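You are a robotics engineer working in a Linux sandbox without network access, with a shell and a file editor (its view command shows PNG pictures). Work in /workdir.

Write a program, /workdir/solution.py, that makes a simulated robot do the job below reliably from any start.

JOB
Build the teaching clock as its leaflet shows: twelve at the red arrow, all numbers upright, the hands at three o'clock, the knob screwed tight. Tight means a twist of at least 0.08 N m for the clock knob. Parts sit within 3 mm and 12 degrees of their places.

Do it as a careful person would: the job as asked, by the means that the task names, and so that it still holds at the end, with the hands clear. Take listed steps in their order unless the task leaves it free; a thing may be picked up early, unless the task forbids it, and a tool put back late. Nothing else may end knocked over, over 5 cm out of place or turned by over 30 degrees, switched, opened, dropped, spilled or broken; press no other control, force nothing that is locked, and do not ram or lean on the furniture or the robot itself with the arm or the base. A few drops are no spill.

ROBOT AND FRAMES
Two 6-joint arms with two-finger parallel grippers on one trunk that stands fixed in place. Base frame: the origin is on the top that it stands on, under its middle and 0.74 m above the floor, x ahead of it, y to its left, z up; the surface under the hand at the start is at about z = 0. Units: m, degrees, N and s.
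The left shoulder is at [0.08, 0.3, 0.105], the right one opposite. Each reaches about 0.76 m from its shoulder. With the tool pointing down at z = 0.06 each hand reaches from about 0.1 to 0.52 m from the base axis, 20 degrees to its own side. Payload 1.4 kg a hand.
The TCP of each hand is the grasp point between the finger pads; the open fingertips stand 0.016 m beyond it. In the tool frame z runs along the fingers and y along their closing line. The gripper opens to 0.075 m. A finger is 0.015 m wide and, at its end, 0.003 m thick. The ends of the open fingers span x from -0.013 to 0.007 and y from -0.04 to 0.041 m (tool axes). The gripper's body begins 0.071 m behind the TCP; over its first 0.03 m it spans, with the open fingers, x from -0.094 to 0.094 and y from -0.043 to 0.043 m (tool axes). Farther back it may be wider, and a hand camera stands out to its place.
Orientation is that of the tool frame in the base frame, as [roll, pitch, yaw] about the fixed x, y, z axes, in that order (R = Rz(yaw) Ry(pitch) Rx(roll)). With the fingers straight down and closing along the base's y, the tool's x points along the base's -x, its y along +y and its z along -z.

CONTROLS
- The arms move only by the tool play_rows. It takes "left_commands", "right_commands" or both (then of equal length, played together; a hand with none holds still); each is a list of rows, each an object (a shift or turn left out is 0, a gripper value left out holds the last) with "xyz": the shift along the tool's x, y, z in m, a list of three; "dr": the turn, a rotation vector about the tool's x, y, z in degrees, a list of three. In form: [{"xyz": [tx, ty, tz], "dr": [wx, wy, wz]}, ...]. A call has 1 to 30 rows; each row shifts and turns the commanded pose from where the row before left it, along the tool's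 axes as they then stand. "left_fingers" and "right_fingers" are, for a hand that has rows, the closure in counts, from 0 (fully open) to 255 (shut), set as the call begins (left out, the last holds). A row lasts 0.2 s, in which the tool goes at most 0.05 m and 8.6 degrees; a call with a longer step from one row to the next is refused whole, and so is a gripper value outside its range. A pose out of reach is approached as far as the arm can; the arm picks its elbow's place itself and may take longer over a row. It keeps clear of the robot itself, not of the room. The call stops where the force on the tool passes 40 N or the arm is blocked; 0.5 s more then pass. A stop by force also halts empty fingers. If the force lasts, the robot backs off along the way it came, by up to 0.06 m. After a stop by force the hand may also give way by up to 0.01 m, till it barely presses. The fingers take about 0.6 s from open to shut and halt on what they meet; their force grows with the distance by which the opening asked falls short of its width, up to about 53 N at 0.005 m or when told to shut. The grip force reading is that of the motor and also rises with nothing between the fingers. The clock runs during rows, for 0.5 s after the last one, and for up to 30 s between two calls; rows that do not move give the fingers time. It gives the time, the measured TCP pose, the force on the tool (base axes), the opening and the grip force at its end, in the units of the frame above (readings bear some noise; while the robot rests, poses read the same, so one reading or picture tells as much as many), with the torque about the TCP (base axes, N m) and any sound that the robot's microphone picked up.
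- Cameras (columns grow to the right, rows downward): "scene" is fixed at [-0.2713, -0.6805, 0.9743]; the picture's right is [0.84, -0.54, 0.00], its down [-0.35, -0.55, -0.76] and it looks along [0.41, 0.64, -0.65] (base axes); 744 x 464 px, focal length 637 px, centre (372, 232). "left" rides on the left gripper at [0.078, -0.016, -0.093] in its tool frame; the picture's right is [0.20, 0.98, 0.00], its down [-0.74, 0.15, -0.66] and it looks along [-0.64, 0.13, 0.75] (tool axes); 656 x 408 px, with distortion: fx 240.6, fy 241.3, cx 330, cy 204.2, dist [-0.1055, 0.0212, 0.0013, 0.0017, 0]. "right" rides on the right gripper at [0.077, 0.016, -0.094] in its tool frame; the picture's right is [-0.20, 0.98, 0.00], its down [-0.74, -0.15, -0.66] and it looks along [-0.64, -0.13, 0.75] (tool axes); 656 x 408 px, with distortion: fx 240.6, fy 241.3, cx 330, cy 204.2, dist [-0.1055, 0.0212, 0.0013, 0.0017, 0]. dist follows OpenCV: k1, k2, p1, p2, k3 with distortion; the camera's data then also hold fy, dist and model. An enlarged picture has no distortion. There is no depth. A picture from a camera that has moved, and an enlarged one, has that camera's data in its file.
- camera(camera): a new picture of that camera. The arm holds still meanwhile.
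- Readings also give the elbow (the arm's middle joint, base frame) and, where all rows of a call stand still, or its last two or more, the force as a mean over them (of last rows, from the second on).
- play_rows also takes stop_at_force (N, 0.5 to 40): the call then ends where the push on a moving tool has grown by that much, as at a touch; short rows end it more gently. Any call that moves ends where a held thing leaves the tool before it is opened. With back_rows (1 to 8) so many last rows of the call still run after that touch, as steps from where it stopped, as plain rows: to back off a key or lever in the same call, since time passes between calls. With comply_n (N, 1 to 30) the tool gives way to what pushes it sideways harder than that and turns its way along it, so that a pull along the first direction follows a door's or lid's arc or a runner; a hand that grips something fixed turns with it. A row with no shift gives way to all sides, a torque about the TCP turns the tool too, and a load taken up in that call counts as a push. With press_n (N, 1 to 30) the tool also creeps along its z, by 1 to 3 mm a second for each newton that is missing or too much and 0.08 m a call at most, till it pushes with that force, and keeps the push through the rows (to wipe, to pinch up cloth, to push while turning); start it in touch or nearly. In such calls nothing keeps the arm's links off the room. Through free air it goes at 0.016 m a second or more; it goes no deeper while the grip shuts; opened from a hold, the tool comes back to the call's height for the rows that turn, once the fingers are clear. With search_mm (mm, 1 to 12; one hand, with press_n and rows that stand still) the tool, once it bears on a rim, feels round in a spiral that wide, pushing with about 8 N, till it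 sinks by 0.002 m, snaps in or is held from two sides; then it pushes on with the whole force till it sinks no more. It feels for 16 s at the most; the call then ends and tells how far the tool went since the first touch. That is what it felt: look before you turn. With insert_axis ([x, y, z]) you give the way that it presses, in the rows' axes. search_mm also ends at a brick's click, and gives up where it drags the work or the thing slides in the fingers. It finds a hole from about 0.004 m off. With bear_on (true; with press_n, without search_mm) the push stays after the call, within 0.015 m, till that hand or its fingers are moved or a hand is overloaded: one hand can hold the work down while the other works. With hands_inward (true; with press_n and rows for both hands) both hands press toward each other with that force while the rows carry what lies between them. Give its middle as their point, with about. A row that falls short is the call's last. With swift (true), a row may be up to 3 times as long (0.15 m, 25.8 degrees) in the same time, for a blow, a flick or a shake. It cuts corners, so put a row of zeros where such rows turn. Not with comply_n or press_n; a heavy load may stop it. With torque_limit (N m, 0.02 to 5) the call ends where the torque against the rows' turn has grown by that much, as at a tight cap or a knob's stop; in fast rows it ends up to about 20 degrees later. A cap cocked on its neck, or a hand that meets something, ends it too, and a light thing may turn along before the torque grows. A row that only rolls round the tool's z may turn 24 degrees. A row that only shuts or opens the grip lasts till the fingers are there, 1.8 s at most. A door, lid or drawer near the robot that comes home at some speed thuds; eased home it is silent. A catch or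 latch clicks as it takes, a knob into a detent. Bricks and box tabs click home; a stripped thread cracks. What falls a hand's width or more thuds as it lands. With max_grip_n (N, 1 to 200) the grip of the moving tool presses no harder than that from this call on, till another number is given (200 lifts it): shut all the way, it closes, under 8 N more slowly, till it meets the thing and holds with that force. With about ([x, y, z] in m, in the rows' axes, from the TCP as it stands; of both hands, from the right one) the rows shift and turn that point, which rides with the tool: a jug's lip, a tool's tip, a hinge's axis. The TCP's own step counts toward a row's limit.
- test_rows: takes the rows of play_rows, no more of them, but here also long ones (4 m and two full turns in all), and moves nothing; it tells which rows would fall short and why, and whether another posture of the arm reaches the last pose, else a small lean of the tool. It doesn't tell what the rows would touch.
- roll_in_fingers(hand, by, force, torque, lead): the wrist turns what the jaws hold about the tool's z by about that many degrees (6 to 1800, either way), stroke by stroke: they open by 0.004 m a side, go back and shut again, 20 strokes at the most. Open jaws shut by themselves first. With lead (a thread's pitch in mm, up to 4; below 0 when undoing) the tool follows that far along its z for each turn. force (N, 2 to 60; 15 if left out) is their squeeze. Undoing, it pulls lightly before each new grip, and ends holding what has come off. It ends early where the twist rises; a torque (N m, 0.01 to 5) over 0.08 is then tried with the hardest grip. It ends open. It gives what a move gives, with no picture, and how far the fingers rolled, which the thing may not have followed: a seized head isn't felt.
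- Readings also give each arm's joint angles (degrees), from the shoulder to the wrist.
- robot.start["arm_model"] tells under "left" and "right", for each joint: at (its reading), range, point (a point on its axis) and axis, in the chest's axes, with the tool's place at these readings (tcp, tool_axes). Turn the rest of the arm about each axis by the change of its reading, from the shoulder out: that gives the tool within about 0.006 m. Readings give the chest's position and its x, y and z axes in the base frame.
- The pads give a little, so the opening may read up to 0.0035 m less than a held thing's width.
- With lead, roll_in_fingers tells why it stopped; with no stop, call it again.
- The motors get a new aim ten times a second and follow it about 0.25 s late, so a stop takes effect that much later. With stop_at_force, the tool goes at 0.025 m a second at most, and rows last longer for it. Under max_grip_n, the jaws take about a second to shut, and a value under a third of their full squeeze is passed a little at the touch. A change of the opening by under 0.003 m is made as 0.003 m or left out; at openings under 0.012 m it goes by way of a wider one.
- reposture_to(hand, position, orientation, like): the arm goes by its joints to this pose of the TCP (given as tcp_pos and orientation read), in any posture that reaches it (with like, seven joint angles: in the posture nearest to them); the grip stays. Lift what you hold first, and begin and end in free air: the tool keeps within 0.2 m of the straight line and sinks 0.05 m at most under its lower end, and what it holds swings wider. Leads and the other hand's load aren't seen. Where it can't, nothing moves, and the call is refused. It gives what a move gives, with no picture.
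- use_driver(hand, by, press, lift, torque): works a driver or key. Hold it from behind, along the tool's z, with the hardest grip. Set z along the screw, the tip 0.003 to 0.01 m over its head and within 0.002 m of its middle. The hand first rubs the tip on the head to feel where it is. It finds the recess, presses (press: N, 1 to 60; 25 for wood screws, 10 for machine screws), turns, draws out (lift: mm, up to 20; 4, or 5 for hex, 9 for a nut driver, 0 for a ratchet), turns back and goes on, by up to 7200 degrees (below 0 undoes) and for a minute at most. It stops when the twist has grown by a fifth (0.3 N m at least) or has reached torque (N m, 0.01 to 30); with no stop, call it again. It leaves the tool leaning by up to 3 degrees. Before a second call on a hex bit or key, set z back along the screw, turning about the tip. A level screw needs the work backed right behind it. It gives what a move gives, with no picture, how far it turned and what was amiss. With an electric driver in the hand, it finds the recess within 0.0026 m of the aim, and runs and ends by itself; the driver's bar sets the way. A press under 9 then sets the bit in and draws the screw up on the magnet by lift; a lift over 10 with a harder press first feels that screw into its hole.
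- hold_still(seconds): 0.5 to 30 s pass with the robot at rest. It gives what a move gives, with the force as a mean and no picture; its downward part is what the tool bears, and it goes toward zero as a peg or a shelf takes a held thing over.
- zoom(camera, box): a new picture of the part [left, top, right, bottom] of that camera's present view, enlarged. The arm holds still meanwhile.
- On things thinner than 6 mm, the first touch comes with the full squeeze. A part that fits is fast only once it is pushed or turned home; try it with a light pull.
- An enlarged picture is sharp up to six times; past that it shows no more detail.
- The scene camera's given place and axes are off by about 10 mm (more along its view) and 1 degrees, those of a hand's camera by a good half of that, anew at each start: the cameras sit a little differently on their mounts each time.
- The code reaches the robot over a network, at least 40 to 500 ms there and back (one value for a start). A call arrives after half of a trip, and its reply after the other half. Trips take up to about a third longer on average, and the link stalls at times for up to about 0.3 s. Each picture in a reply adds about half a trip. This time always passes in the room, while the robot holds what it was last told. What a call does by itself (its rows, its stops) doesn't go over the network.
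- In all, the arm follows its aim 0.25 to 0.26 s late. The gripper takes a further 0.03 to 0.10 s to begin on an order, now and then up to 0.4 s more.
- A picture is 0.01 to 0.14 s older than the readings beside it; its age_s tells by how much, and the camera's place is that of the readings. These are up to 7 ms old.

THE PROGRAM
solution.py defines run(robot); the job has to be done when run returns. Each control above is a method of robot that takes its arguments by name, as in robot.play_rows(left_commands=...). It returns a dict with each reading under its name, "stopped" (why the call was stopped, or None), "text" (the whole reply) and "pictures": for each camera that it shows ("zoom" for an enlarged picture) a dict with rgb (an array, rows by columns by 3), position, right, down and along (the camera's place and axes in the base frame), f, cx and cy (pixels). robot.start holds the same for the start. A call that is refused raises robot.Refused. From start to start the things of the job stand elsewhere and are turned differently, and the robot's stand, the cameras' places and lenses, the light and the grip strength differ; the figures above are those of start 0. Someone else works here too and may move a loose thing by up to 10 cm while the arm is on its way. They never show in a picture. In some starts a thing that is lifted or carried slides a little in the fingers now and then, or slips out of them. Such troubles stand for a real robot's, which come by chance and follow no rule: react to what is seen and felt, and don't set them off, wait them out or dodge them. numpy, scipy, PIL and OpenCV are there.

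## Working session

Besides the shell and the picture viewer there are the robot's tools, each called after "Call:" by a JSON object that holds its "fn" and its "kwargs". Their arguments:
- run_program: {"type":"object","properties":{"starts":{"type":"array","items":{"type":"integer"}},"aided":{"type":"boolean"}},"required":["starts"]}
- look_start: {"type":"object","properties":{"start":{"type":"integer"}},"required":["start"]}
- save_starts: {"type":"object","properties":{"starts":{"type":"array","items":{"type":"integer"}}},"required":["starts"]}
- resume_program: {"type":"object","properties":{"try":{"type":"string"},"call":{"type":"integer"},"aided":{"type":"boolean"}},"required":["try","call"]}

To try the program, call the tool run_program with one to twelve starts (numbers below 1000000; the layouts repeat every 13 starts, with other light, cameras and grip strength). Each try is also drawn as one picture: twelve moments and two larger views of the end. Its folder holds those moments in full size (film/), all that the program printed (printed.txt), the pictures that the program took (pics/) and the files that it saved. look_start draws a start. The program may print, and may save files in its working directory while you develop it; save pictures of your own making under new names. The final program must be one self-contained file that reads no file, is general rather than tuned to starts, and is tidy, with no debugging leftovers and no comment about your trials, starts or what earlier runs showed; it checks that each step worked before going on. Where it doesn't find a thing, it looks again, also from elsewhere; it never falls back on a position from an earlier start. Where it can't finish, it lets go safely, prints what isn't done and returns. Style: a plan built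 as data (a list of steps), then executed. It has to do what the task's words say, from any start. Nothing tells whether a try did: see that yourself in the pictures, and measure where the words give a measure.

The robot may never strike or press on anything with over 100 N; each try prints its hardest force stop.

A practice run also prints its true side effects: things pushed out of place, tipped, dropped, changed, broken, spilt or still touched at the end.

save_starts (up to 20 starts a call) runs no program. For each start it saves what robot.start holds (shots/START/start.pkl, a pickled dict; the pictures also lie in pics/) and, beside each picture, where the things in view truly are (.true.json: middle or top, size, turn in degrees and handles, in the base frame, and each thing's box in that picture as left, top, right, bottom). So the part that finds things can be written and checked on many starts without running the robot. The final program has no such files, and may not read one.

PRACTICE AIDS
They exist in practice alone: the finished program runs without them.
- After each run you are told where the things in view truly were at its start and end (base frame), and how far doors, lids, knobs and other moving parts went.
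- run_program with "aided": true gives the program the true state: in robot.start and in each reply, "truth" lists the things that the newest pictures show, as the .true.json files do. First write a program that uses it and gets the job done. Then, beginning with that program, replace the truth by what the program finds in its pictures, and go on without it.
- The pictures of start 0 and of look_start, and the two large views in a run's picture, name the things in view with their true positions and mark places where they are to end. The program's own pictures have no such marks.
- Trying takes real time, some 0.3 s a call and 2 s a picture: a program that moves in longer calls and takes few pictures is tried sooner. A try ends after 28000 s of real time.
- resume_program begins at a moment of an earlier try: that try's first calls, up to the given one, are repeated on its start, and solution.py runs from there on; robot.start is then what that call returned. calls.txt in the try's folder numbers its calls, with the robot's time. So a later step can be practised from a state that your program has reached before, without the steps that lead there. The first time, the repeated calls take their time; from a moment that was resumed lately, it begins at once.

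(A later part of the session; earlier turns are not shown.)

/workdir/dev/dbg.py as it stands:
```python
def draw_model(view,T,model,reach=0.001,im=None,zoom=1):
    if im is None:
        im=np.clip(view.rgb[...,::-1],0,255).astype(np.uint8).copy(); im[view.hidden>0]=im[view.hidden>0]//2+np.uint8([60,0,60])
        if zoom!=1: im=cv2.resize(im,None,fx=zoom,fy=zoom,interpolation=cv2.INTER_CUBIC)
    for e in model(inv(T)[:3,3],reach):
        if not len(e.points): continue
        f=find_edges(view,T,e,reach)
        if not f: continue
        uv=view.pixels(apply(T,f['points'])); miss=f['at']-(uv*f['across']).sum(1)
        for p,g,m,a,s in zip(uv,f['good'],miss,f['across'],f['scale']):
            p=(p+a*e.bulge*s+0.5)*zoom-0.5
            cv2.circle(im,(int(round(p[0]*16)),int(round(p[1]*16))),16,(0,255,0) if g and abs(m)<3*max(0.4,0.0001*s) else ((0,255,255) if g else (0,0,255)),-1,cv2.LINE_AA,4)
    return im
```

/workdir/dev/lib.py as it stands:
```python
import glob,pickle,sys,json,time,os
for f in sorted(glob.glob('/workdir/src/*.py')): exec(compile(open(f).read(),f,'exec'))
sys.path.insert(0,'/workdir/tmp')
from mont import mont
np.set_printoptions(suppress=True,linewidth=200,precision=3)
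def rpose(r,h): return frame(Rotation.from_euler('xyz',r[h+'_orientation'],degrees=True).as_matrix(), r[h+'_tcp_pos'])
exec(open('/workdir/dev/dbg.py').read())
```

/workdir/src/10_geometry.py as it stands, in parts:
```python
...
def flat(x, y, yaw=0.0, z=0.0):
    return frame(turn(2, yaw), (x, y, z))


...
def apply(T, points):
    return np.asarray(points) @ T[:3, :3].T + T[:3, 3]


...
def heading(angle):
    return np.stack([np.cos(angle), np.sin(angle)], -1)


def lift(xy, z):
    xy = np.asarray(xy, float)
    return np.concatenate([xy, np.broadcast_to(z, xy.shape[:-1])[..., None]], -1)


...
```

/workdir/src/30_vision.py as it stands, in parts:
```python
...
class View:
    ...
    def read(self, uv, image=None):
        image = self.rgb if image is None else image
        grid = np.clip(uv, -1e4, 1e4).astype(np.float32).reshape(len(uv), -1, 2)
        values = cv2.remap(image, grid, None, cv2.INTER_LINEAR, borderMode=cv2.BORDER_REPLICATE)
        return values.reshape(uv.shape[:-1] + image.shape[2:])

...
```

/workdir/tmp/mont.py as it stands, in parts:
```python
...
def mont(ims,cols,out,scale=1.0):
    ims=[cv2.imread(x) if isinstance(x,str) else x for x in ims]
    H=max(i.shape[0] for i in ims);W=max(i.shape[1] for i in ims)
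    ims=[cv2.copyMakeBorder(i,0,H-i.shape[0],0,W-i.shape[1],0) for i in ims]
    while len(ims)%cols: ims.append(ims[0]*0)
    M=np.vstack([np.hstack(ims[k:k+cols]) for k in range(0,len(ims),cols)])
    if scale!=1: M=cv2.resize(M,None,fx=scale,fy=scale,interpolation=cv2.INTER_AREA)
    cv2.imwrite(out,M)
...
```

```bash
cd /workdir; cat solution.py; cat tmp/mont.py tmp/cal.py tmp/t.py; cat shots/0/pics/000_scene.true.json | head -c 5000; ls runs/007_start0 runs/007_start0/pics | head -30
```

```text
import pickle, numpy as np, os, time
from scipy.spatial.transform import Rotation as Ro
def Rx(a): c,s=np.cos(a),np.sin(a); return np.array([[1,0,0],[0,c,-s],[0,s,c]])
def Ry(a): c,s=np.cos(a),np.sin(a); return np.array([[c,0,s],[0,1,0],[-s,0,c]])
def Rz(a): c,s=np.cos(a),np.sin(a); return np.array([[c,-s,0],[s,c,0],[0,0,1]])
LIM=np.array([[-148,173],[-88,118],[2,175],[-88,88],[2,178],[-118,118]])
def fk(h,q):
    s=1 if h=='left' else -1
    q=np.radians(q)
    R=Rz(-s*q[0]); p=np.array([0.06,s*0.3,0.105])+R@[0.02,0,0]
    R=R@Ry(q[1]); p=p+R@[0,0,0.264]
    R=R@Ry(q[2]); p=p+R@[-0.06,0,0.245]
    R=R@Ry(q[3]); p=p+R@[0,0,0.074]
    R=R@Rx(-s*(q[4]-np.pi/2))@Rz(-s*q[5]); p=p+R@[0.044,0,0.1663]
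    T=np.eye(4);T[:3,:3]=R;T[:3,3]=p; return T
def ik(h,T):
    s=1 if h=='left' else -1
    R=T[:3,:3]; P=T[:3,3]-R@[0.044,0,0.1663]-[0.06,s*0.3,0.105]
    az=np.arctan2(P[1],P[0]); L=Rz(-az)@R
    pitch=np.arctan2(L[0,2],L[2,2])%(2*np.pi); b=-np.arcsin(L[1,2])
    M=(Ry(pitch)@Rx(b)).T@L; roll=np.arctan2(M[1,0],M[0,0])
    r=np.hypot(P[0],P[1])-0.02-0.074*np.sin(pitch); z=P[2]-0.074*np.cos(pitch)
    l2=np.hypot(0.06,0.245); c=(r*r+z*z-0.264**2-l2**2)/(2*0.264*l2)
    if abs(c)>1: return None
    e=np.arccos(c); q2=np.arctan2(r,z)-np.arctan2(l2*np.sin(e),0.264+l2*c); q3=e+np.arctan2(0.06,0.245)
    return np.degrees([-s*az,q2,q3,pitch-q2-q3,np.pi/2-s*b,-s*roll])
def ok(q,m=2): return q is not None and (q>LIM[:,0]+m).all() and (q<LIM[:,1]-m).all()
def pose(r,h):
    T=np.eye(4); T[:3,:3]=Ro.from_euler('xyz',r[h+'_orientation'],degrees=True).as_matrix(); T[:3,3]=r[h+'_tcp_pos']; return T
def down(x,y,z,yaw,tilt=0,roll=0):
    T=np.eye(4); T[:3,:3]=Ro.from_euler('xyz',[180,0,180+yaw],degrees=True).as_matrix()@Ro.from_euler('yx',[tilt,roll],degrees=True).as_matrix(); T[:3,3]=[x,y,z]; return T
def rows(A,B,step=0.03,ang=8):
    D=np.linalg.inv(A)@B
    rv=Ro.from_matrix(D[:3,:3]).as_rotvec()
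    n=max(1,int(np.ceil(max(np.linalg.norm(D[:3,3])/step,np.degrees(np.linalg.norm(rv))/ang))))
    out=[]
    for i in range(n):
        Ri=Ro.from_rotvec(rv*i/n).as_matrix()
        out.append({'xyz':(Ri.T@D[:3,3]/n).tolist(),'dr':np.degrees(rv/n).tolist()})
    return out
LOG=[]
def run(robot):
    C={h:pose(robot.start,h) for h in ('left','right')}
    last={}
    LOG.append(('start',None,None,robot.start,None))
    def go(h,T,tag='',**k):
        if not ok(ik(h,T)): print('skip',T[:3,3],ik(h,T)); return None
        qa,qb=ik(h,C[h]),ik(h,T); n=max(1,int(np.abs(qa-qb).max()/6),int(np.linalg.norm(T[:3,3]-C[h][:3,3])/0.03))
        way=[C[h]]
        zz=max(C[h][2,3],T[2,3],0.085)
        for i in range(1,n):
            W=fk(h,qa+(qb-qa)*i/n); W[:3,3]=C[h][:3,3]+(T[:3,3]-C[h][:3,3])*i/n; W[2,3]=max(W[2,3],0.085)
            if ok(ik(h,W),0.5): way.append(W)
        way.append(T)
        rr=sum([rows(a,b) for a,b in zip(way,way[1:])],[])
        for i in range(0,len(rr),30): r=robot.play_rows(**{h+'_commands':rr[i:i+30]},**k)
        C[h]=T.copy(); last[h]=r
        P=pose(r,h); e=P[:3,3]-T[:3,3]; w=Ro.from_matrix(P[:3,:3]@T[:3,:3].T).as_rotvec(degrees=True)
        print(h,tag, r['clock'], np.round(T[:3,3]*1000,1), 'err',np.round(e*1000,1),np.round(w,1), r[h+'_joint angles'], r[h+'_ft_force'], r['stopped'])
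        if np.linalg.norm(e)>0.005: C[h]=P; print(r['text'])
        return r
    def shot(h,tag,box=None):
        r=robot.zoom(camera=h,box=box) if box else robot.camera(camera=h)
        LOG.append((tag,h,C[h],last.get(h),r)); return r
    def zoom_at(h,p,half,tag):
        T=pose(last[h],h); s=1 if h=='left' else -1
        cp=T[:3,:3]@np.array([0.078,-0.016*s,-0.093])+T[:3,3]
        A=T[:3,:3]@np.array([[0.2*s,0.98,0],[-0.74,0.15*s,-0.66],[-0.64,0.13*s,0.75]]).T
        q=A.T@(np.array(p)-cp); x=q[:2]/q[2]; x=x*(1-0.1055*(x@x)+0.0212*(x@x)**2)
        u,v=np.clip(330+240.6*x[0],half*1.6,656-half*1.6),np.clip(204+241*x[1],half,408-half)
        return shot(h,tag,[int(max(0,u-half*1.6)),int(max(0,v-half)),int(min(656,u+half*1.6)),int(min(408,v+half))])
    bx,by=0.305,0.127
    h='left'
    for (dx,dy,z,yaw,tilt,roll) in [(0.08,0.02,0.14,0,0,0),(0.05,0.02,0.12,0,-15,0),(0.03,0.0,0.10,0,-25,0),(0.09,0,0.06,0,0,0),(0.0,0.09,0.06,45,0,0),(0.0,0.09,0.12,80,0,0),(-0.06,0.06,0.06,60,0,0),(-0.09,0,0.06,0,0,0),(-0.06,-0.06,0.06,-40,0,0),(0,-0.09,0.06,-90,0,0),(0,-0.09,0.12,-100,0,10),(-0.06,-0.06,0.10,-140,0,0),(0.06,-0.06,0.06,-50,0,0),(0.09,0,0.06,60,0,0),(0.09,0,0.06,-90,0,0),(0.09,0,0.06,0,0,0)]:
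        if go(h,down(bx+dx,by+dy,z,yaw,tilt,roll)): shot(h,'board',[96,10,560,300])
    for yaw in (0,60,-70):
        if go(h,down(bx,by,0.075,yaw)): zoom_at(h,[bx,by,0.035],40,'post')
    go(h,down(bx,by+0.1,0.1,0))
    for name,p in [('nine',(0.347,0.33)),('four',(0.387,0.418)),('knob',(0.303,0.56)),('twelve',(0.239,0.614)),('eleven',(0.206,0.52)),('hour',(0.195,0.443)),('two',(0.133,0.547))]:
        az=np.degrees(np.arctan2(p[1]-0.3,p[0]-0.06))
        for yaw,d in ((az,0.05),(az+70,0.0),(az-70,0.02)):
            if go(h,down(p[0]+d*np.cos(np.radians(yaw)),p[1]+d*np.sin(np.radians(yaw)),0.06,yaw)): zoom_at(h,[p[0],p[1],0.015],60,name)
    go(h,down(0.3,0.5,0.12,40))
    h='right'
    go(h,down(0.40,-0.2,0.12,0))
    for name,p in [('one',(0.469,-0.209)),('minute',(0.332,-0.235)),('six',(0.284,-0.121)),('three',(0.309,-0.056)),('ten',(0.154,-0.137)),('five',(0.155,-0.052))]:
        az=np.degrees(np.arctan2(p[1]+0.3,p[0]-0.06))
        for yaw,d in ((az,0.02),(az+60,0.0),(az-60,0.02)):
            if go(h,down(p[0]+d*np.cos(np.radians(yaw)),p[1]+d*np.sin(np.radians(yaw)),0.08,yaw)): zoom_at(h,[p[0],p[1],0.015],60,name)
    for (dx,dy,z,yaw,tilt,roll) in [(0.0,-0.09,0.10,60,0,0),(-0.06,-0.06,0.06,0,0,0),(-0.06,-0.06,0.06,60,0,0),(-0.06,-0.06,0.06,120,0,0),(-0.05,0.0,0.08,60,-15,0),(0,-0.09,0.06,130,0,0)]:
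        if go(h,down(bx+dx,by+dy,z,yaw,tilt,roll)): shot(h,'board',[96,10,560,300])
    go(h,down(0.38,-0.2,0.12,30))
    r=robot.zoom(camera='scene',box=[335,222,470,312]); LOG.append(('sboard','scene',None,None,r))
    r=robot.zoom(camera='scene',box=[370,235,430,275]); LOG.append(('spost','scene',None,None,r))
    for c in (0,128,200,255):
        go(h,C[h],right_fingers=c); r=go(h,C[h]); print(c,r['right_grip_width'],r['right_grasp_force']); shot(h,'fingers'); shot(h,'fingersz',[210,100,450,250])
    pickle.dump(LOG,open('log.pkl','wb'))
import cv2,sys,numpy as np
def mont(ims,cols,out,scale=1.0):
    ims=[cv2.imread(x) if isinstance(x,str) else x for x in ims]
    H=max(i.shape[0] for i in ims);W=max(i.shape[1] for i in ims)
    ims=[cv2.copyMakeBorder(i,0,H-i.shape[0],0,W-i.shape[1],0) for i in ims]
    while len(ims)%cols: ims.append(ims[0]*0)
    M=np.vstack([np.hstack(ims[k:k+cols]) for k in range(0,len(ims),cols)])
    if scale!=1: M=cv2.resize(M,None,fx=scale,fy=scale,interpolation=cv2.INTER_AREA)
    cv2.imwrite(out,M)
if __name__=='__main__': mont(sys.argv[3:],int(sys.argv[1]),'/workdir/tmp/a.png',float(sys.argv[2]))
exec(open('/workdir/dev/lib.py').read())
L=pickle.load(open('/workdir/runs/007_start0/log.pkl','rb'))
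P=dict(pickle.load(open('tmp/bposes.pkl','rb'))); M=board_model(range(1,13))
obs=[]
for i in P:
    if L[i][1]=='scene': continue
    v=View(L[i][4]['pictures']['zoom']); f=fit_pose(v,M,P[i],[0.002,0.001]); h=L[i][1]
    obs.append((h,inverse(h,rpose(L[i][3],h)),inv(rpose(L[i][3],h))@v.given,f,0))
for k,l in enumerate(pickle.load(open('/workdir/runs/004_start0/log.pkl','rb'))):
    if 'left_tcp_pos' in l[2]: last=l[2]
    if l[0]=='zoom':
        v=View(l[2]['pictures']['zoom']); T0=inv(v.pose)@flat(0.305,0.127,-93*RAD); f=fit_pose(v,M,T0,[0.025,0.015,0.01,0.006,0.004,0.002,0.001],near_pose(T0,0.03,0.1))
        obs.append(('left',inverse('left',rpose(last,'left')),inv(rpose(last,'left'))@v.given,f,1))
Bs=[flat(0.249,0.15,-93*RAD),flat(0.305,0.127,-93*RAD)]
print(np.array([np.sqrt(np.diag(np.linalg.inv(o[3].information))) for o in obs[:4]])*[1000,1000,1000,57,57,57])
def lever(h,q):
    t,u,f,w,p,tool=links(h,q); d=t[:3,0]
    cu,cf,ct=apply(u,[0,0,0.132]),apply(f,[-0.05,0,0.12]),apply(p,[0,0,0.04])
    o2,o3,o4=u[:3,3],f[:3,3],w[:3,3]
    return np.array([0,(1.2*(cu-o2)+1.0*(cf-o2)+1.5*(ct-o2))@d,(1.0*(cf-o3)+1.5*(ct-o3))@d,1.5*(ct-o4)@d,0,0])
for h in ('left',):
  O=[o for o in obs if o[0]==h]
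  X=nudge(np.mean([step_of(o[2]) for o in O],0)); print(X, step_of(X)); O=[(o[0],inverse(h,forward(h,o[1])@o[2]@inv(X)))+o[2:] for o in O]
  for name,sig in [('+base',[0.05]*6+[0.01]*3+[0.02]*3+[0.01]*3+[0.03]*3+[1e-6]*3),('+both',[0.05]*6+[0.01]*3+[0.02]*3+[0.01]*3+[0.03]*3+[0.05]*3)]:
    sig=np.array(sig+[0.0005,0.0005,0.005]*2)
    def errs(x):
        out=[]
        for _,q,_,f,b in O:
            lv=lever(h,q); qq=q+x[:6]; qq[1:4]+=x[18:21]*lv[1:4]
            m=frame(p=mount_of(h)*(1,1,0)); C=m@nudge(x[12:18])@inv(m)@forward(h,qq)@X@nudge(x[6:12])
            y=x[21+3*b:24+3*b]; Ct=Bs[b]@flat(y[0],y[1],y[2])@inv(f.pose)
            tcp=inv(X); A,Bm=C@tcp,Ct@tcp
            out.append(np.concatenate([(A[:3,3]-Bm[:3,3])*1000,rotvec(A[:3,:3]@Bm[:3,:3].T)/RAD]))
        return np.array(out)
    s=least_squares(lambda y:np.concatenate([(errs(y*sig)/[.5,.5,.5,.15,.15,.15]).ravel(),y]),np.zeros(len(sig))); x=s.x*sig
    print(name,round(s.cost,1),'rms',errs(x).std(0),'\n  q',x[:6]/RAD,'cam',x[6:9]*1000,x[9:12]/RAD,'base',x[12:15]*1000,x[15:18]/RAD,'sag',x[18:21]/RAD)
  print(np.c_[errs(x),[o[1]/RAD for o in O]].round(1))exec(open('/workdir/dev/lib.py').read())
L=pickle.load(open('/workdir/runs/007_start0/log.pkl','rb'))
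# triangulate finger corner points by hand (pixel coords read from the picture)
V={i:View(L[i][4]['pictures']['zoom']) for i in (64,66,68,70)}
T=rpose(L[64][3],'right'); X=inv(T)@V[64].given; print(X)
W={64:0.075,66:0.075*(1-128/255),68:0.075*(1-200/255),70:0.0}
pts={'L tip inner':{64:(126,270),66:(872-656,253),68:(266,655-412)},
     'L end far':{64:(148,306),66:(889-656,290),68:(282,695-412)},
     'R tip inner':{64:(506,199),66:(1060-656,217),68:(348,640-412)},
     'R knee':{64:(598,289),66:(1127-656,310),68:(402,735-412),70:(1002-656,745-412)},
     'L knee':{64:(42,385),66:(809-656,357),68:(207,757-412),70:(926-656,752-412)}}
for n,d in pts.items():
    s=-1 if n[0]=='L' else 1
    def res(p): return np.concatenate([V[i].pixels(apply(inv(X),p+[0,s*W[i]/2,0]))-uv for i,uv in d.items()])
    r=least_squares(res,np.array([0,0,0.01])); print(n,r.x*1000,r.fun)
{"time_s": 0.0, "things": [{"name": "clock board", "centre": [0.305, 0.127, 0.025], "size": [0.25, 0.25, 0.049], "yaw": -93.0, "tilt": 0, "foot_top_z": [0.0, 0.049], "box": [343, 225, 459, 311]}, {"name": "number one block", "centre": [0.469, -0.209, 0.013], "size": [0.035, 0.043, 0.025], "yaw": 0.0, "tilt": 0, "foot_top_z": [0.0, 0.025], "box": [560, 323, 578, 345]}, {"name": "number two block", "centre": [0.133, 0.547, 0.013], "size": [0.033, 0.033, 0.025], "yaw": -51.0, "tilt": 0, "foot_top_z": [0.0, 0.025], "box": [241, 184, 256, 200]}, {"name": "number three block", "centre": [0.309, -0.056, 0.013], "size": [0.029, 0.029, 0.025], "yaw": 125.0, "tilt": 0, "foot_top_z": [0.0, 0.025], "box": [445, 307, 464, 329]}, {"name": "number four block", "centre": [0.387, 0.418, 0.013], "size": [0.024, 0.036, 0.025], "yaw": -154.0, "tilt": 0, "foot_top_z": [0.0, 0.025], "box": [354, 176, 371, 193]}, {"name": "number five block",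 "centre": [0.155, -0.052, 0.013], "size": [0.036, 0.031, 0.025], "yaw": 23.0, "tilt": 0, "foot_top_z": [0.0, 0.025], "box": [379, 339, 398, 361]}, {"name": "number six block", "centre": [0.284, -0.121, 0.013], "size": [0.039, 0.027, 0.025], "yaw": -107.0, "tilt": 0, "foot_top_z": [0.0, 0.025], "box": [457, 333, 464, 351]}, {"name": "number seven block", "centre": [0.14, 0.257, 0.013], "size": [0.033, 0.033, 0.025], "yaw": -173.0, "tilt": 0, "foot_top_z": [0.0, 0.025], "box": [298, 250, 314, 268]}, {"name": "number eight block", "centre": [0.061, 0.101, 0.013], "size": [0.035, 0.043, 0.025], "yaw": -133.0, "tilt": 0, "foot_top_z": [0.0, 0.025], "box": [297, 308, 318, 328]}, {"name": "number nine block", "centre": [0.347, 0.33, 0.013], "size": [0.024, 0.036, 0.025], "yaw": 145.0, "tilt": 0, "foot_top_z": [0.0, 0.025], "box": [362, 200, 373, 217]}, {"name": "number ten block", "centre": [0.154, -0.137, 0.013], "size": [0.036, 0.031, 0.025], "yaw": 4.0, "tilt": 0, "foot_top_z": [0.0, 0.025], "box": [405, 369, 424, 393]}, {"name": "number twelve block", "centre": [0.239, 0.614, 0.013], "size": [0.029, 0.029, 0.025], "yaw": 82.0, "tilt": 0, "foot_top_z": [0.0, 0.025], "box": [268, 158, 276, 171]}, {"name": "minute hand", "centre": [0.332, -0.255, 0.005], "size": [0.026, 0.078, 0.01], "yaw": -132.0, "tilt": 0, "foot_top_z": [0.0, 0.01], "box": [509, 376, 554, 392]}, {"name": "clock knob", "centre": [0.303, 0.56, 0.008], "size": [0.027, 0.027, 0.015], "yaw": 8.0, "tilt": 0, "foot_top_z": [0.0, 0.015], "box": [304, 165, 312, 174]}, {"name": "long wall", "centre": [0.257, -0.36, 0.041], "size": [0.152, 0.006, 0.069], "yaw": -90.0, "tilt": 0, "foot_top_z": [0.006, 0.075], "box": [511, 393, 586, 464]}, {"name": "long divider", "centre": [0.215, -0.36, 0.041], "size": [0.162, 0.006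, 0.069], "yaw": -90.0, "tilt": 0, "foot_top_z": [0.006, 0.075], "box": [490, 403, 554, 464]}]}runs/007_start0:
calls.txt
film
film.png
log.pkl
pics
printed.txt
solution.py

runs/007_start0/pics:
000_left.json
000_left.png
000_right.json
000_right.png
000_scene.json
000_scene.png
002_zoom.json
002_zoom.png
004_zoom.json
004_zoom.png
007_zoom.json
007_zoom.png
009_zoom.json
009_zoom.png
011_zoom.json
011_zoom.png
014_zoom.json
014_zoom.png
016_zoom.json
016_zoom.png
```

View /workdir/start0/pics/000_scene.png

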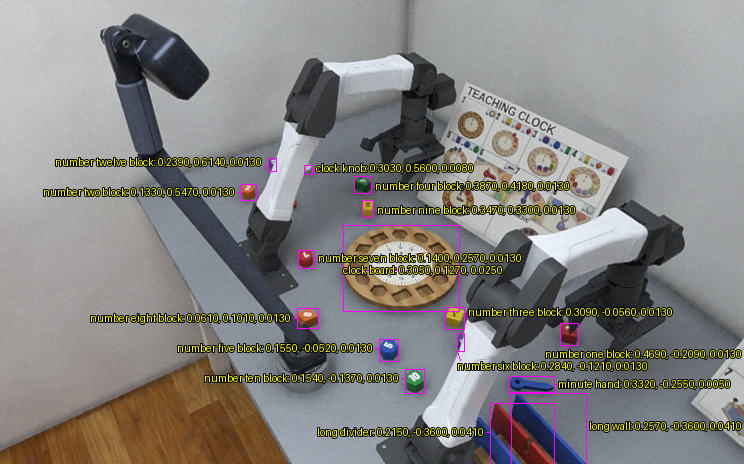

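```bash
cd /workdir; cat > tmp/t.py <<'E'
exec(open('/workdir/dev/lib.py').read())
L=pickle.load(open('/workdir/runs/007_start0/log.pkl','rb'))
def im(i):
    p=L[i][4]['pictures']; p=p.get('zoom') or list(p.values())[0]; return p['rgb'][...,::-1]
print([im(i).shape for i in (4,18,63,64,15)])
mont([im(i) for i in (4,15,63,64,19,25,34,42)],2,'tmp/a.png')
E
python tmp/t.py
```

```text
[(412, 656, 3), (412, 656, 3), (408, 656, 3), (412, 656, 3), (412, 656, 3)]
```

View /workdir/tmp/a.png

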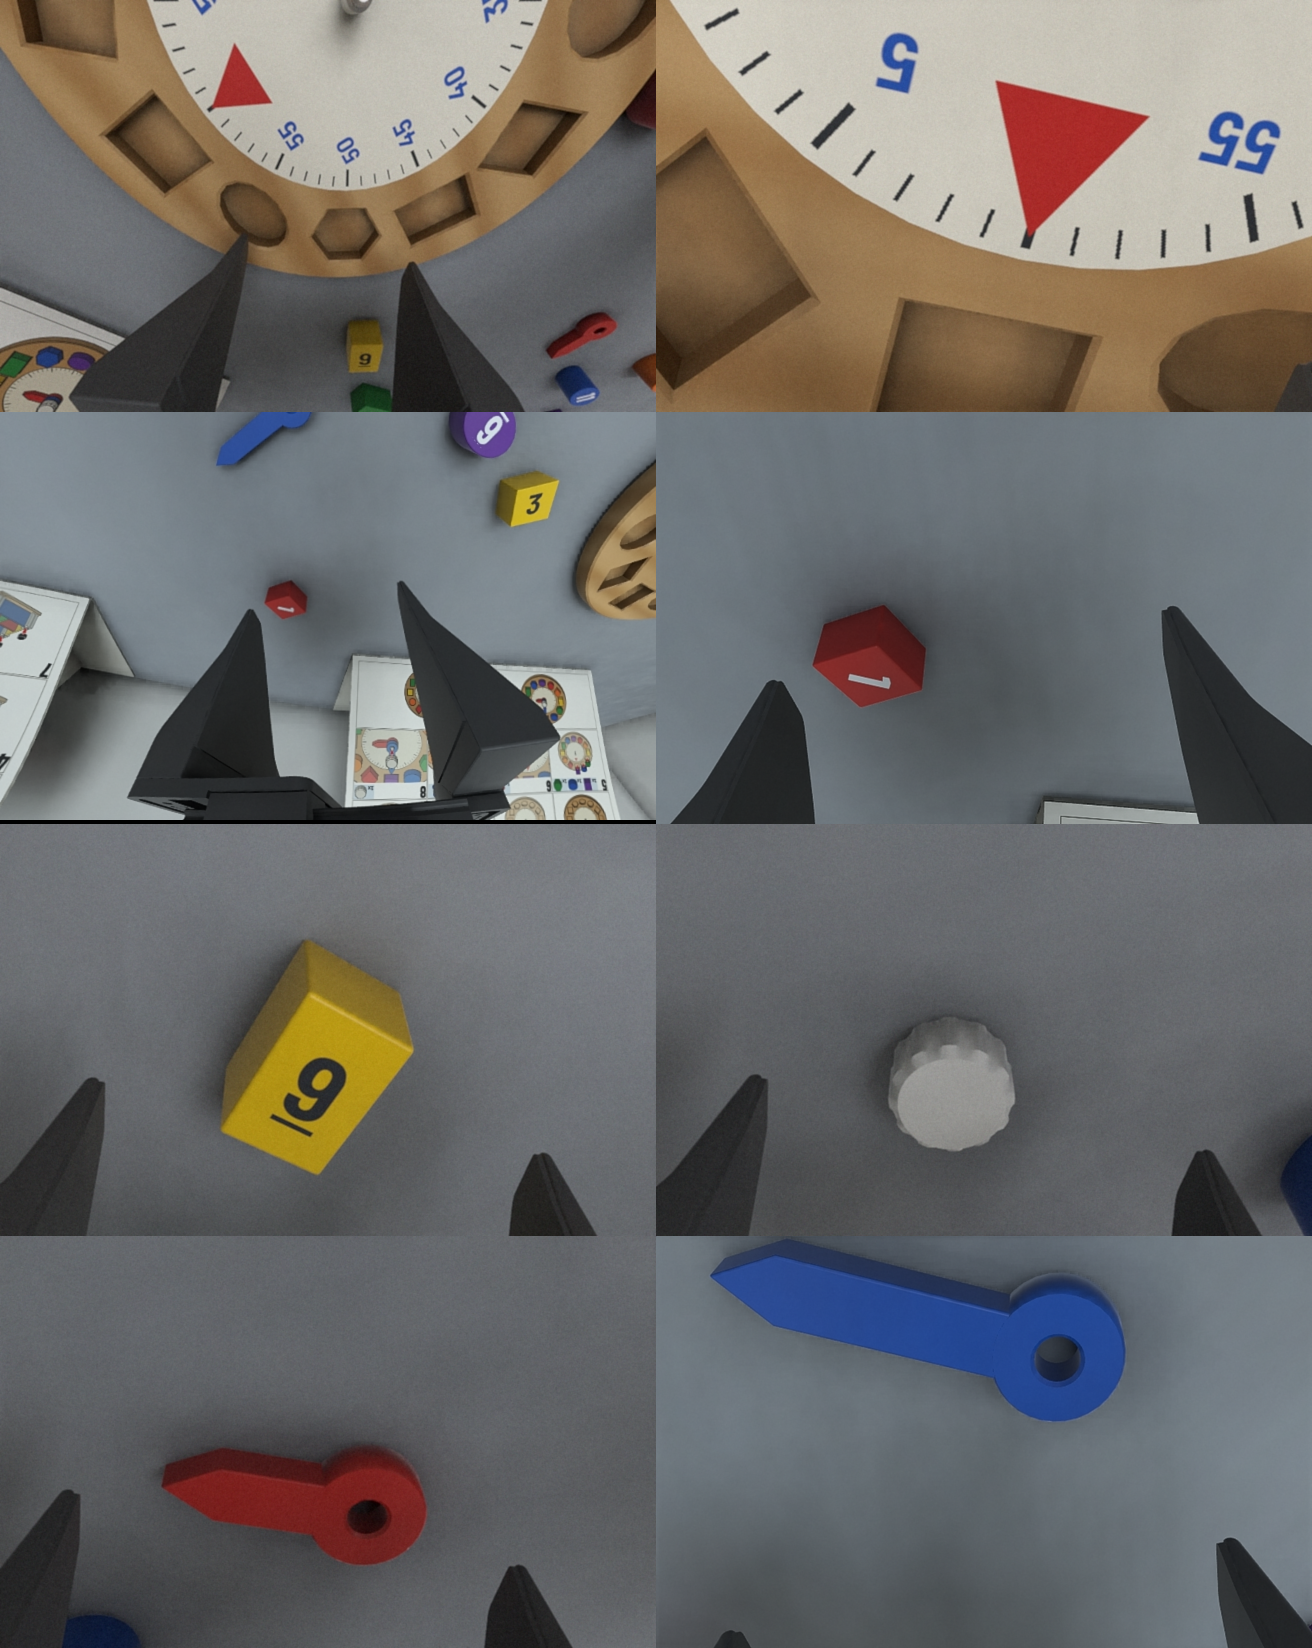

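```bash
cd /workdir; cat > dev/layouts.py <<'E'
import json,glob
NAMES={f'number {w} block':i+1 for i,w in enumerate('one two three four five six seven eight nine ten eleven twelve'.split())}
NAMES.update({'hour hand':'hour','minute hand':'minute','clock knob':'knob','clock board':'board'})
def truth_of(start):
    out={}
    for f in glob.glob(f'/workdir/shots/{start}/pics/*.true.json'):
        for t in json.load(open(f))['things']: out[NAMES.get(t['name'],t['name'])]=t
    return out
E
cat > tmp/t.py <<'E'
exec(open('/workdir/dev/lib.py').read()); exec(open('/workdir/dev/layouts.py').read())
ims=[]
for s in (0,1,2,3,4,5,6,7,8,22,10,11,12):
    T=truth_of(s)
    for s2 in (13,15,17,20):
        pass
    im=np.full((420,480,3),255,np.uint8); k=260
    P=lambda p:(int(240-p[1]*k),int(300-p[0]*k))
    for y in (0.3,-0.3):
        cv2.circle(im,P((0.06,y)),int(0.04*k),(0,0,0),-1)
        for r in (0.5,0.66): cv2.circle(im,P((0.06,y)),int(r*k),(210,210,210),1)
    cv2.circle(im,P((0,0)),int(0.04*k),(0,0,0),-1)
    for n,t in T.items():
        c=np.array(t['centre'][:2]); pts=apply(flat(*c,t['yaw']*RAD),lift(box(t['size'][0]/2,t['size'][1]/2),0))
        own=n in NAMES.values()
        if n=='board':
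            cv2.circle(im,P(c),int(0.125*k),(0,120,200),1); cv2.line(im,P(c),P(c+0.1*heading(t['yaw']*RAD+np.pi/2)),(0,0,255))
        else: cv2.polylines(im,[np.array([P(p) for p in pts])],True,(0,140,0) if own else (200,0,200),1)
        if own and n!='board': cv2.putText(im,str(n)[:2],P(c+[0.02,0.02]),0,0.4,(0,0,0))
    cv2.putText(im,f"{s} miss "+' '.join(str(n)[:2] for n in NAMES.values() if n not in T),(3,14),0,0.5,(0,0,255)); cv2.rectangle(im,(0,0),(479,419),0)
    ims.append(im)
    if s in(0,4): print(s,[(n,t['centre'],t['size'],t['yaw']) for n,t in T.items() if n not in NAMES.values()])
mont(ims,4,'tmp/a.png')
E
python tmp/t.py
```

```text
0 [('long wall', [0.257, -0.36, 0.041], [0.152, 0.006, 0.069], -90.0), ('long divider', [0.215, -0.36, 0.041], [0.162, 0.006, 0.069], -90.0)]
4 []
```

View /workdir/tmp/a.png

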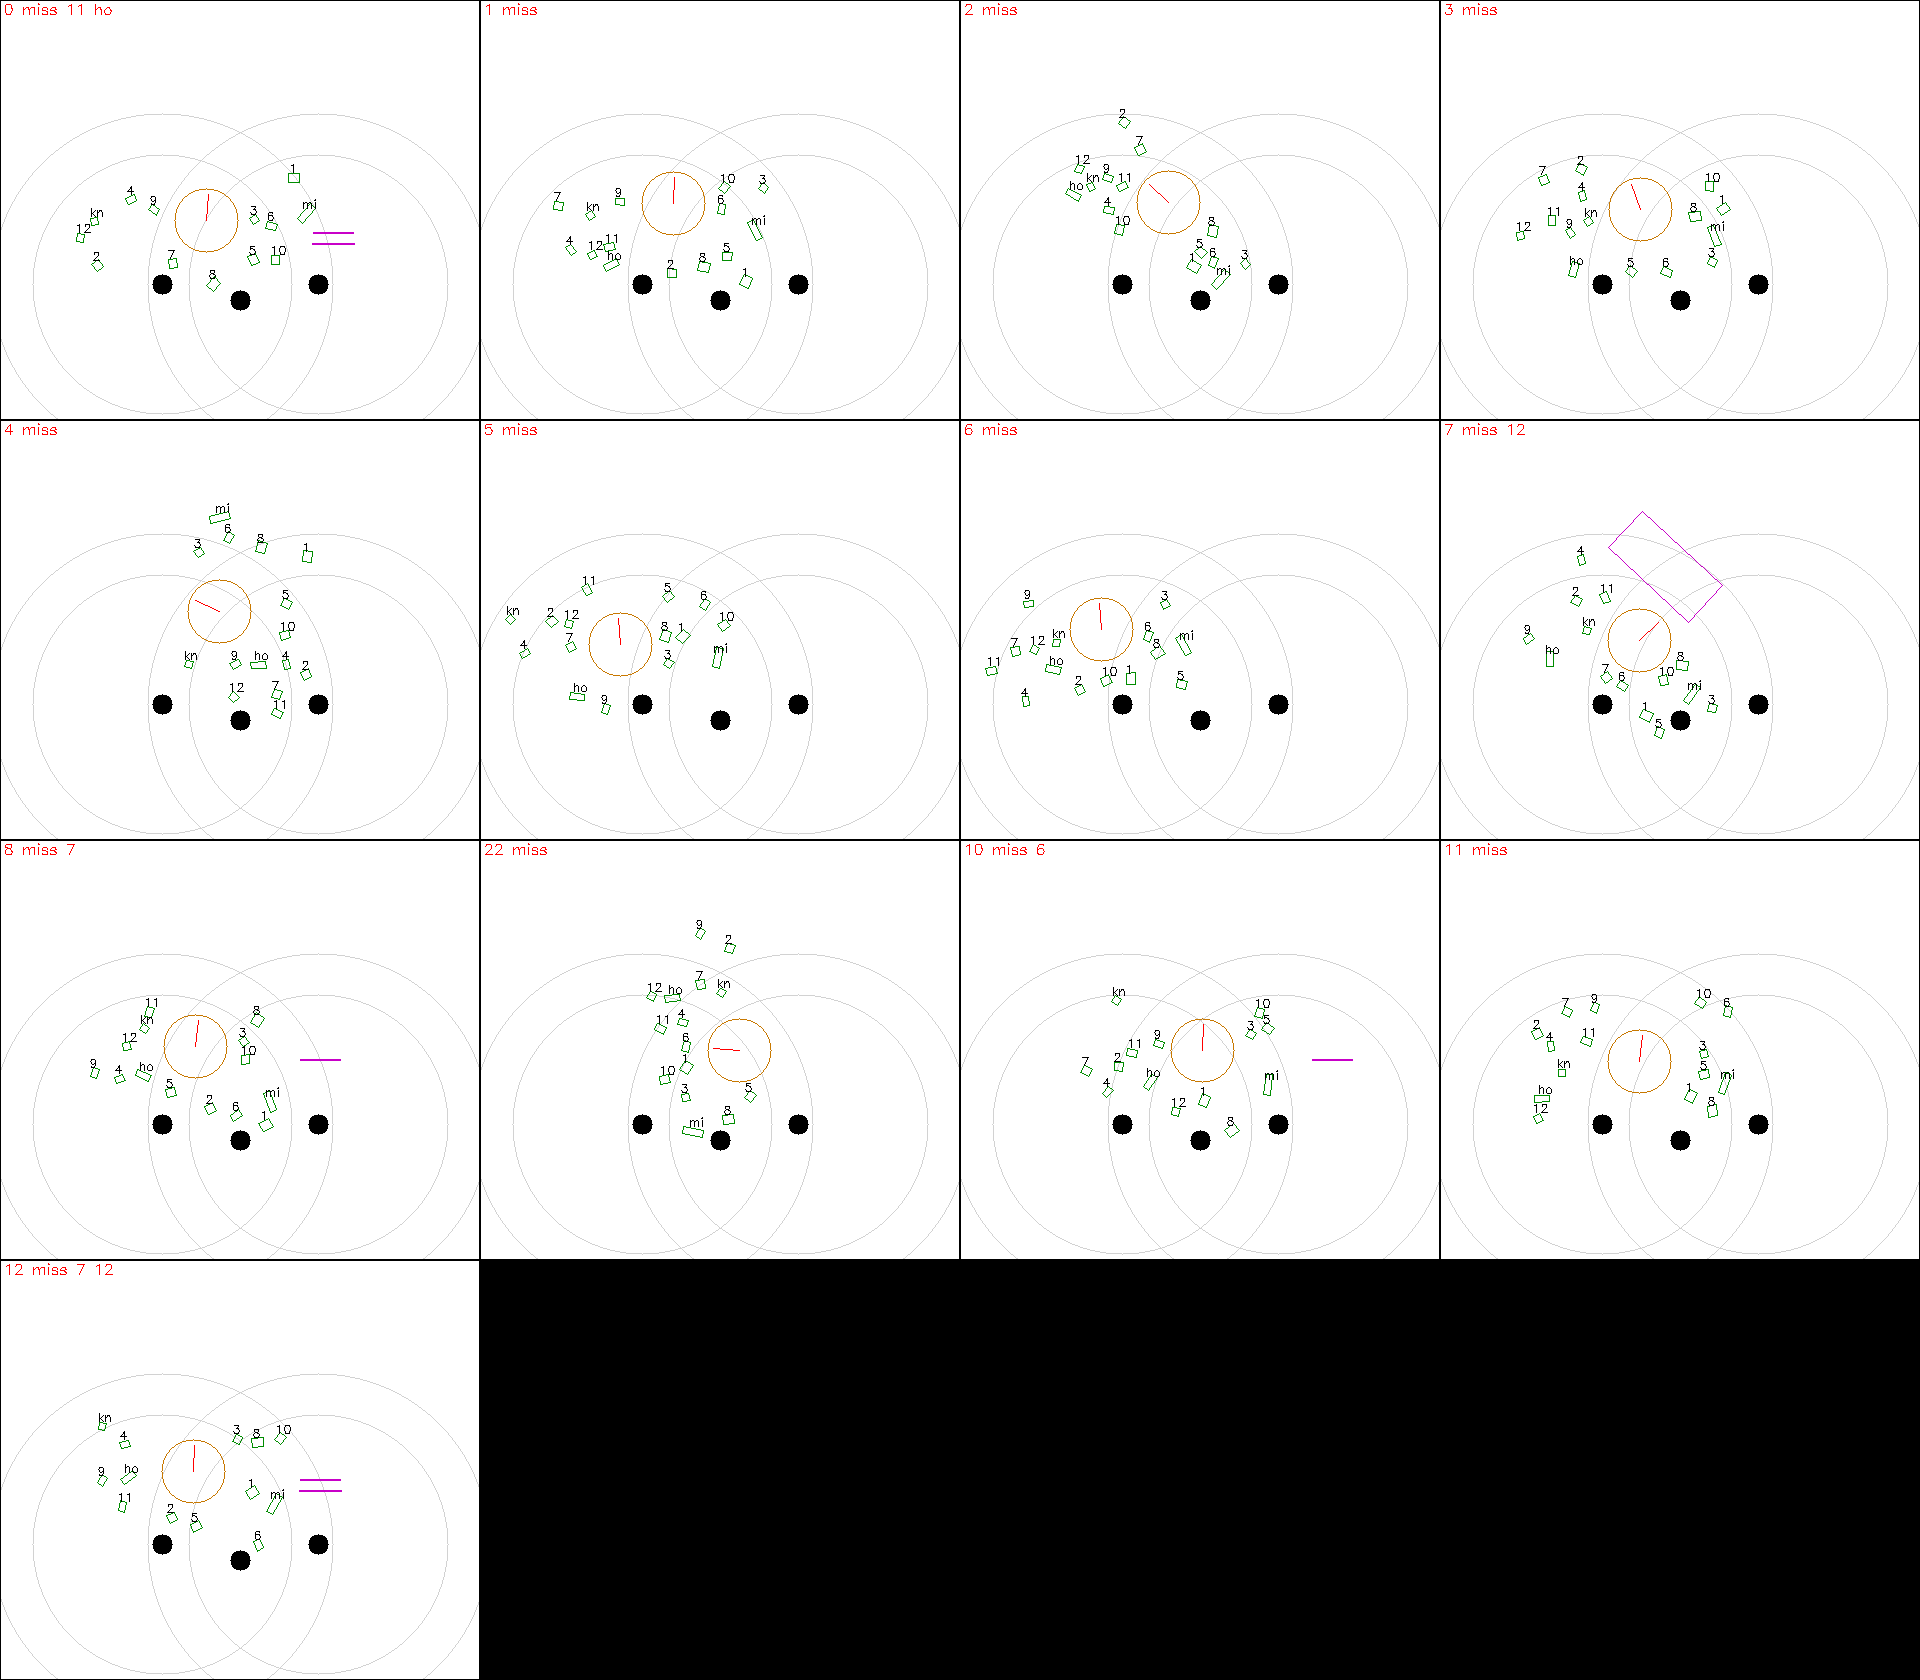

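```bash
cd /workdir; cat > tmp/t.py <<'E'
exec(open('/workdir/dev/lib.py').read())
ims=[]
for s in (0,1,2,3,4,5):
    S=pickle.load(open(f'shots/{s}/start.pkl','rb'))
    for h in SIDES:
        p=S['pictures'][h]; ims.append(p['rgb'][120:408,100:580,::-1])
print({k:v for k,v in p.items() if k!='rgb'})
mont(ims,4,'tmp/a.png')
E
python tmp/t.py
```

```text
{'position': array([ 0.319, -0.281,  0.225]), 'right': array([0.206, 0.979, 0.004]), 'down': array([ 0.738, -0.158,  0.656]), 'along': array([ 0.643, -0.133, -0.754]), 'f': 240.6, 'cx': 330.0, 'cy': 204.2, 'fy': 241.3, 'dist': array([-0.105,  0.021,  0.001,  0.002,  0.   ]), 'model': 'radial', 'age_s': 0.022}
```

View /workdir/tmp/a.png

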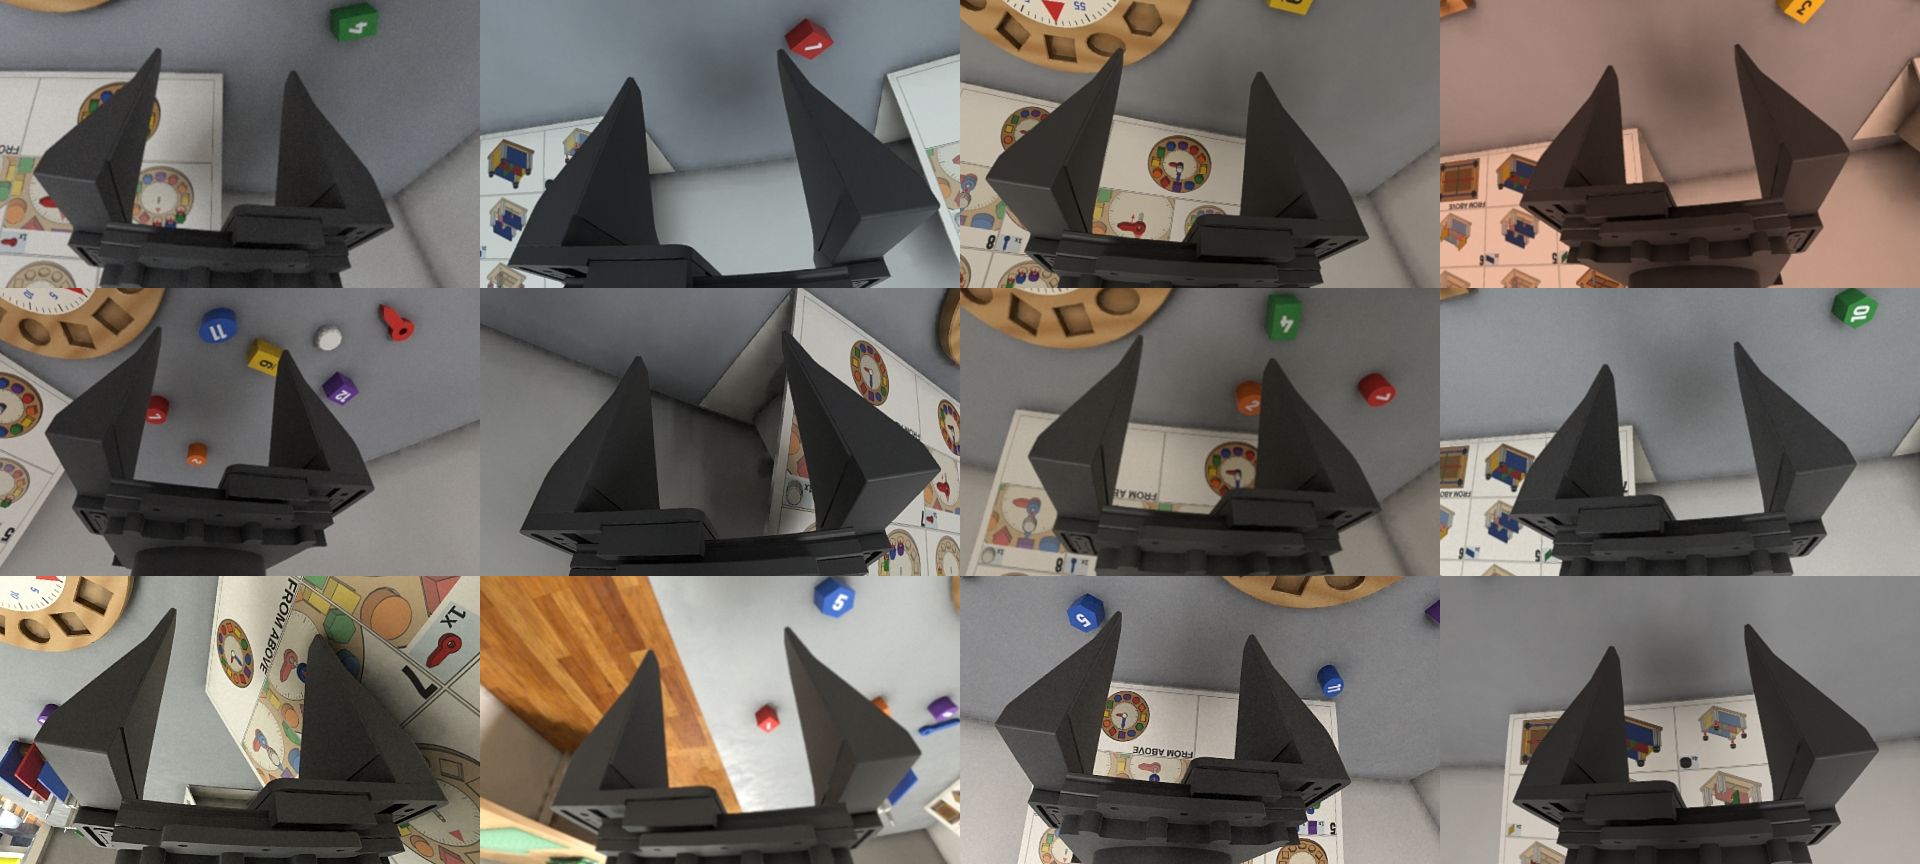

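```bash
cd /workdir; cat >> dev/lib.py <<'E'
exec(open('/workdir/dev/layouts.py').read())
def undist(p,k=1.0):
    if 'dist' not in p: return p
    K=np.array([[p['f'],0,p['cx']-.5],[0,p['fy'],p['cy']-.5],[0,0,1]]); K2=K.copy(); K2[1,1]=K2[0,0]=p['f']*k
    q=dict(p); q['rgb']=cv2.undistort(p['rgb'],K,p['dist'],None,K2); q['f']=p['f']*k; del q['dist']; return q
E
cat > tmp/t.py <<'E'
exec(open('/workdir/dev/lib.py').read())
L=pickle.load(open('/workdir/runs/007_start0/log.pkl','rb'))
ims=[]
for i in (63,65,67,69):
    p=undist(L[i][4]['pictures']['right'],0.9)
    im=cv2.resize(np.clip((p['rgb'][150:,100:600,::-1]/255.)**0.6*300,0,255).astype(np.uint8),None,fx=2,fy=2,interpolation=cv2.INTER_CUBIC)
    for x in range(0,1000,100): cv2.line(im,(x,0),(x,8),(0,0,255)); cv2.putText(im,str(x),(x+2,20),0,0.4,(0,0,255))
    for y in range(0,516,100): cv2.line(im,(0,y),(8,y),(0,0,255)); cv2.putText(im,str(y),(10,y+4),0,0.4,(0,0,255))
    ims.append(im)
mont(ims,2,'tmp/a.png')
E
python tmp/t.py
```

```text
(no output)
```

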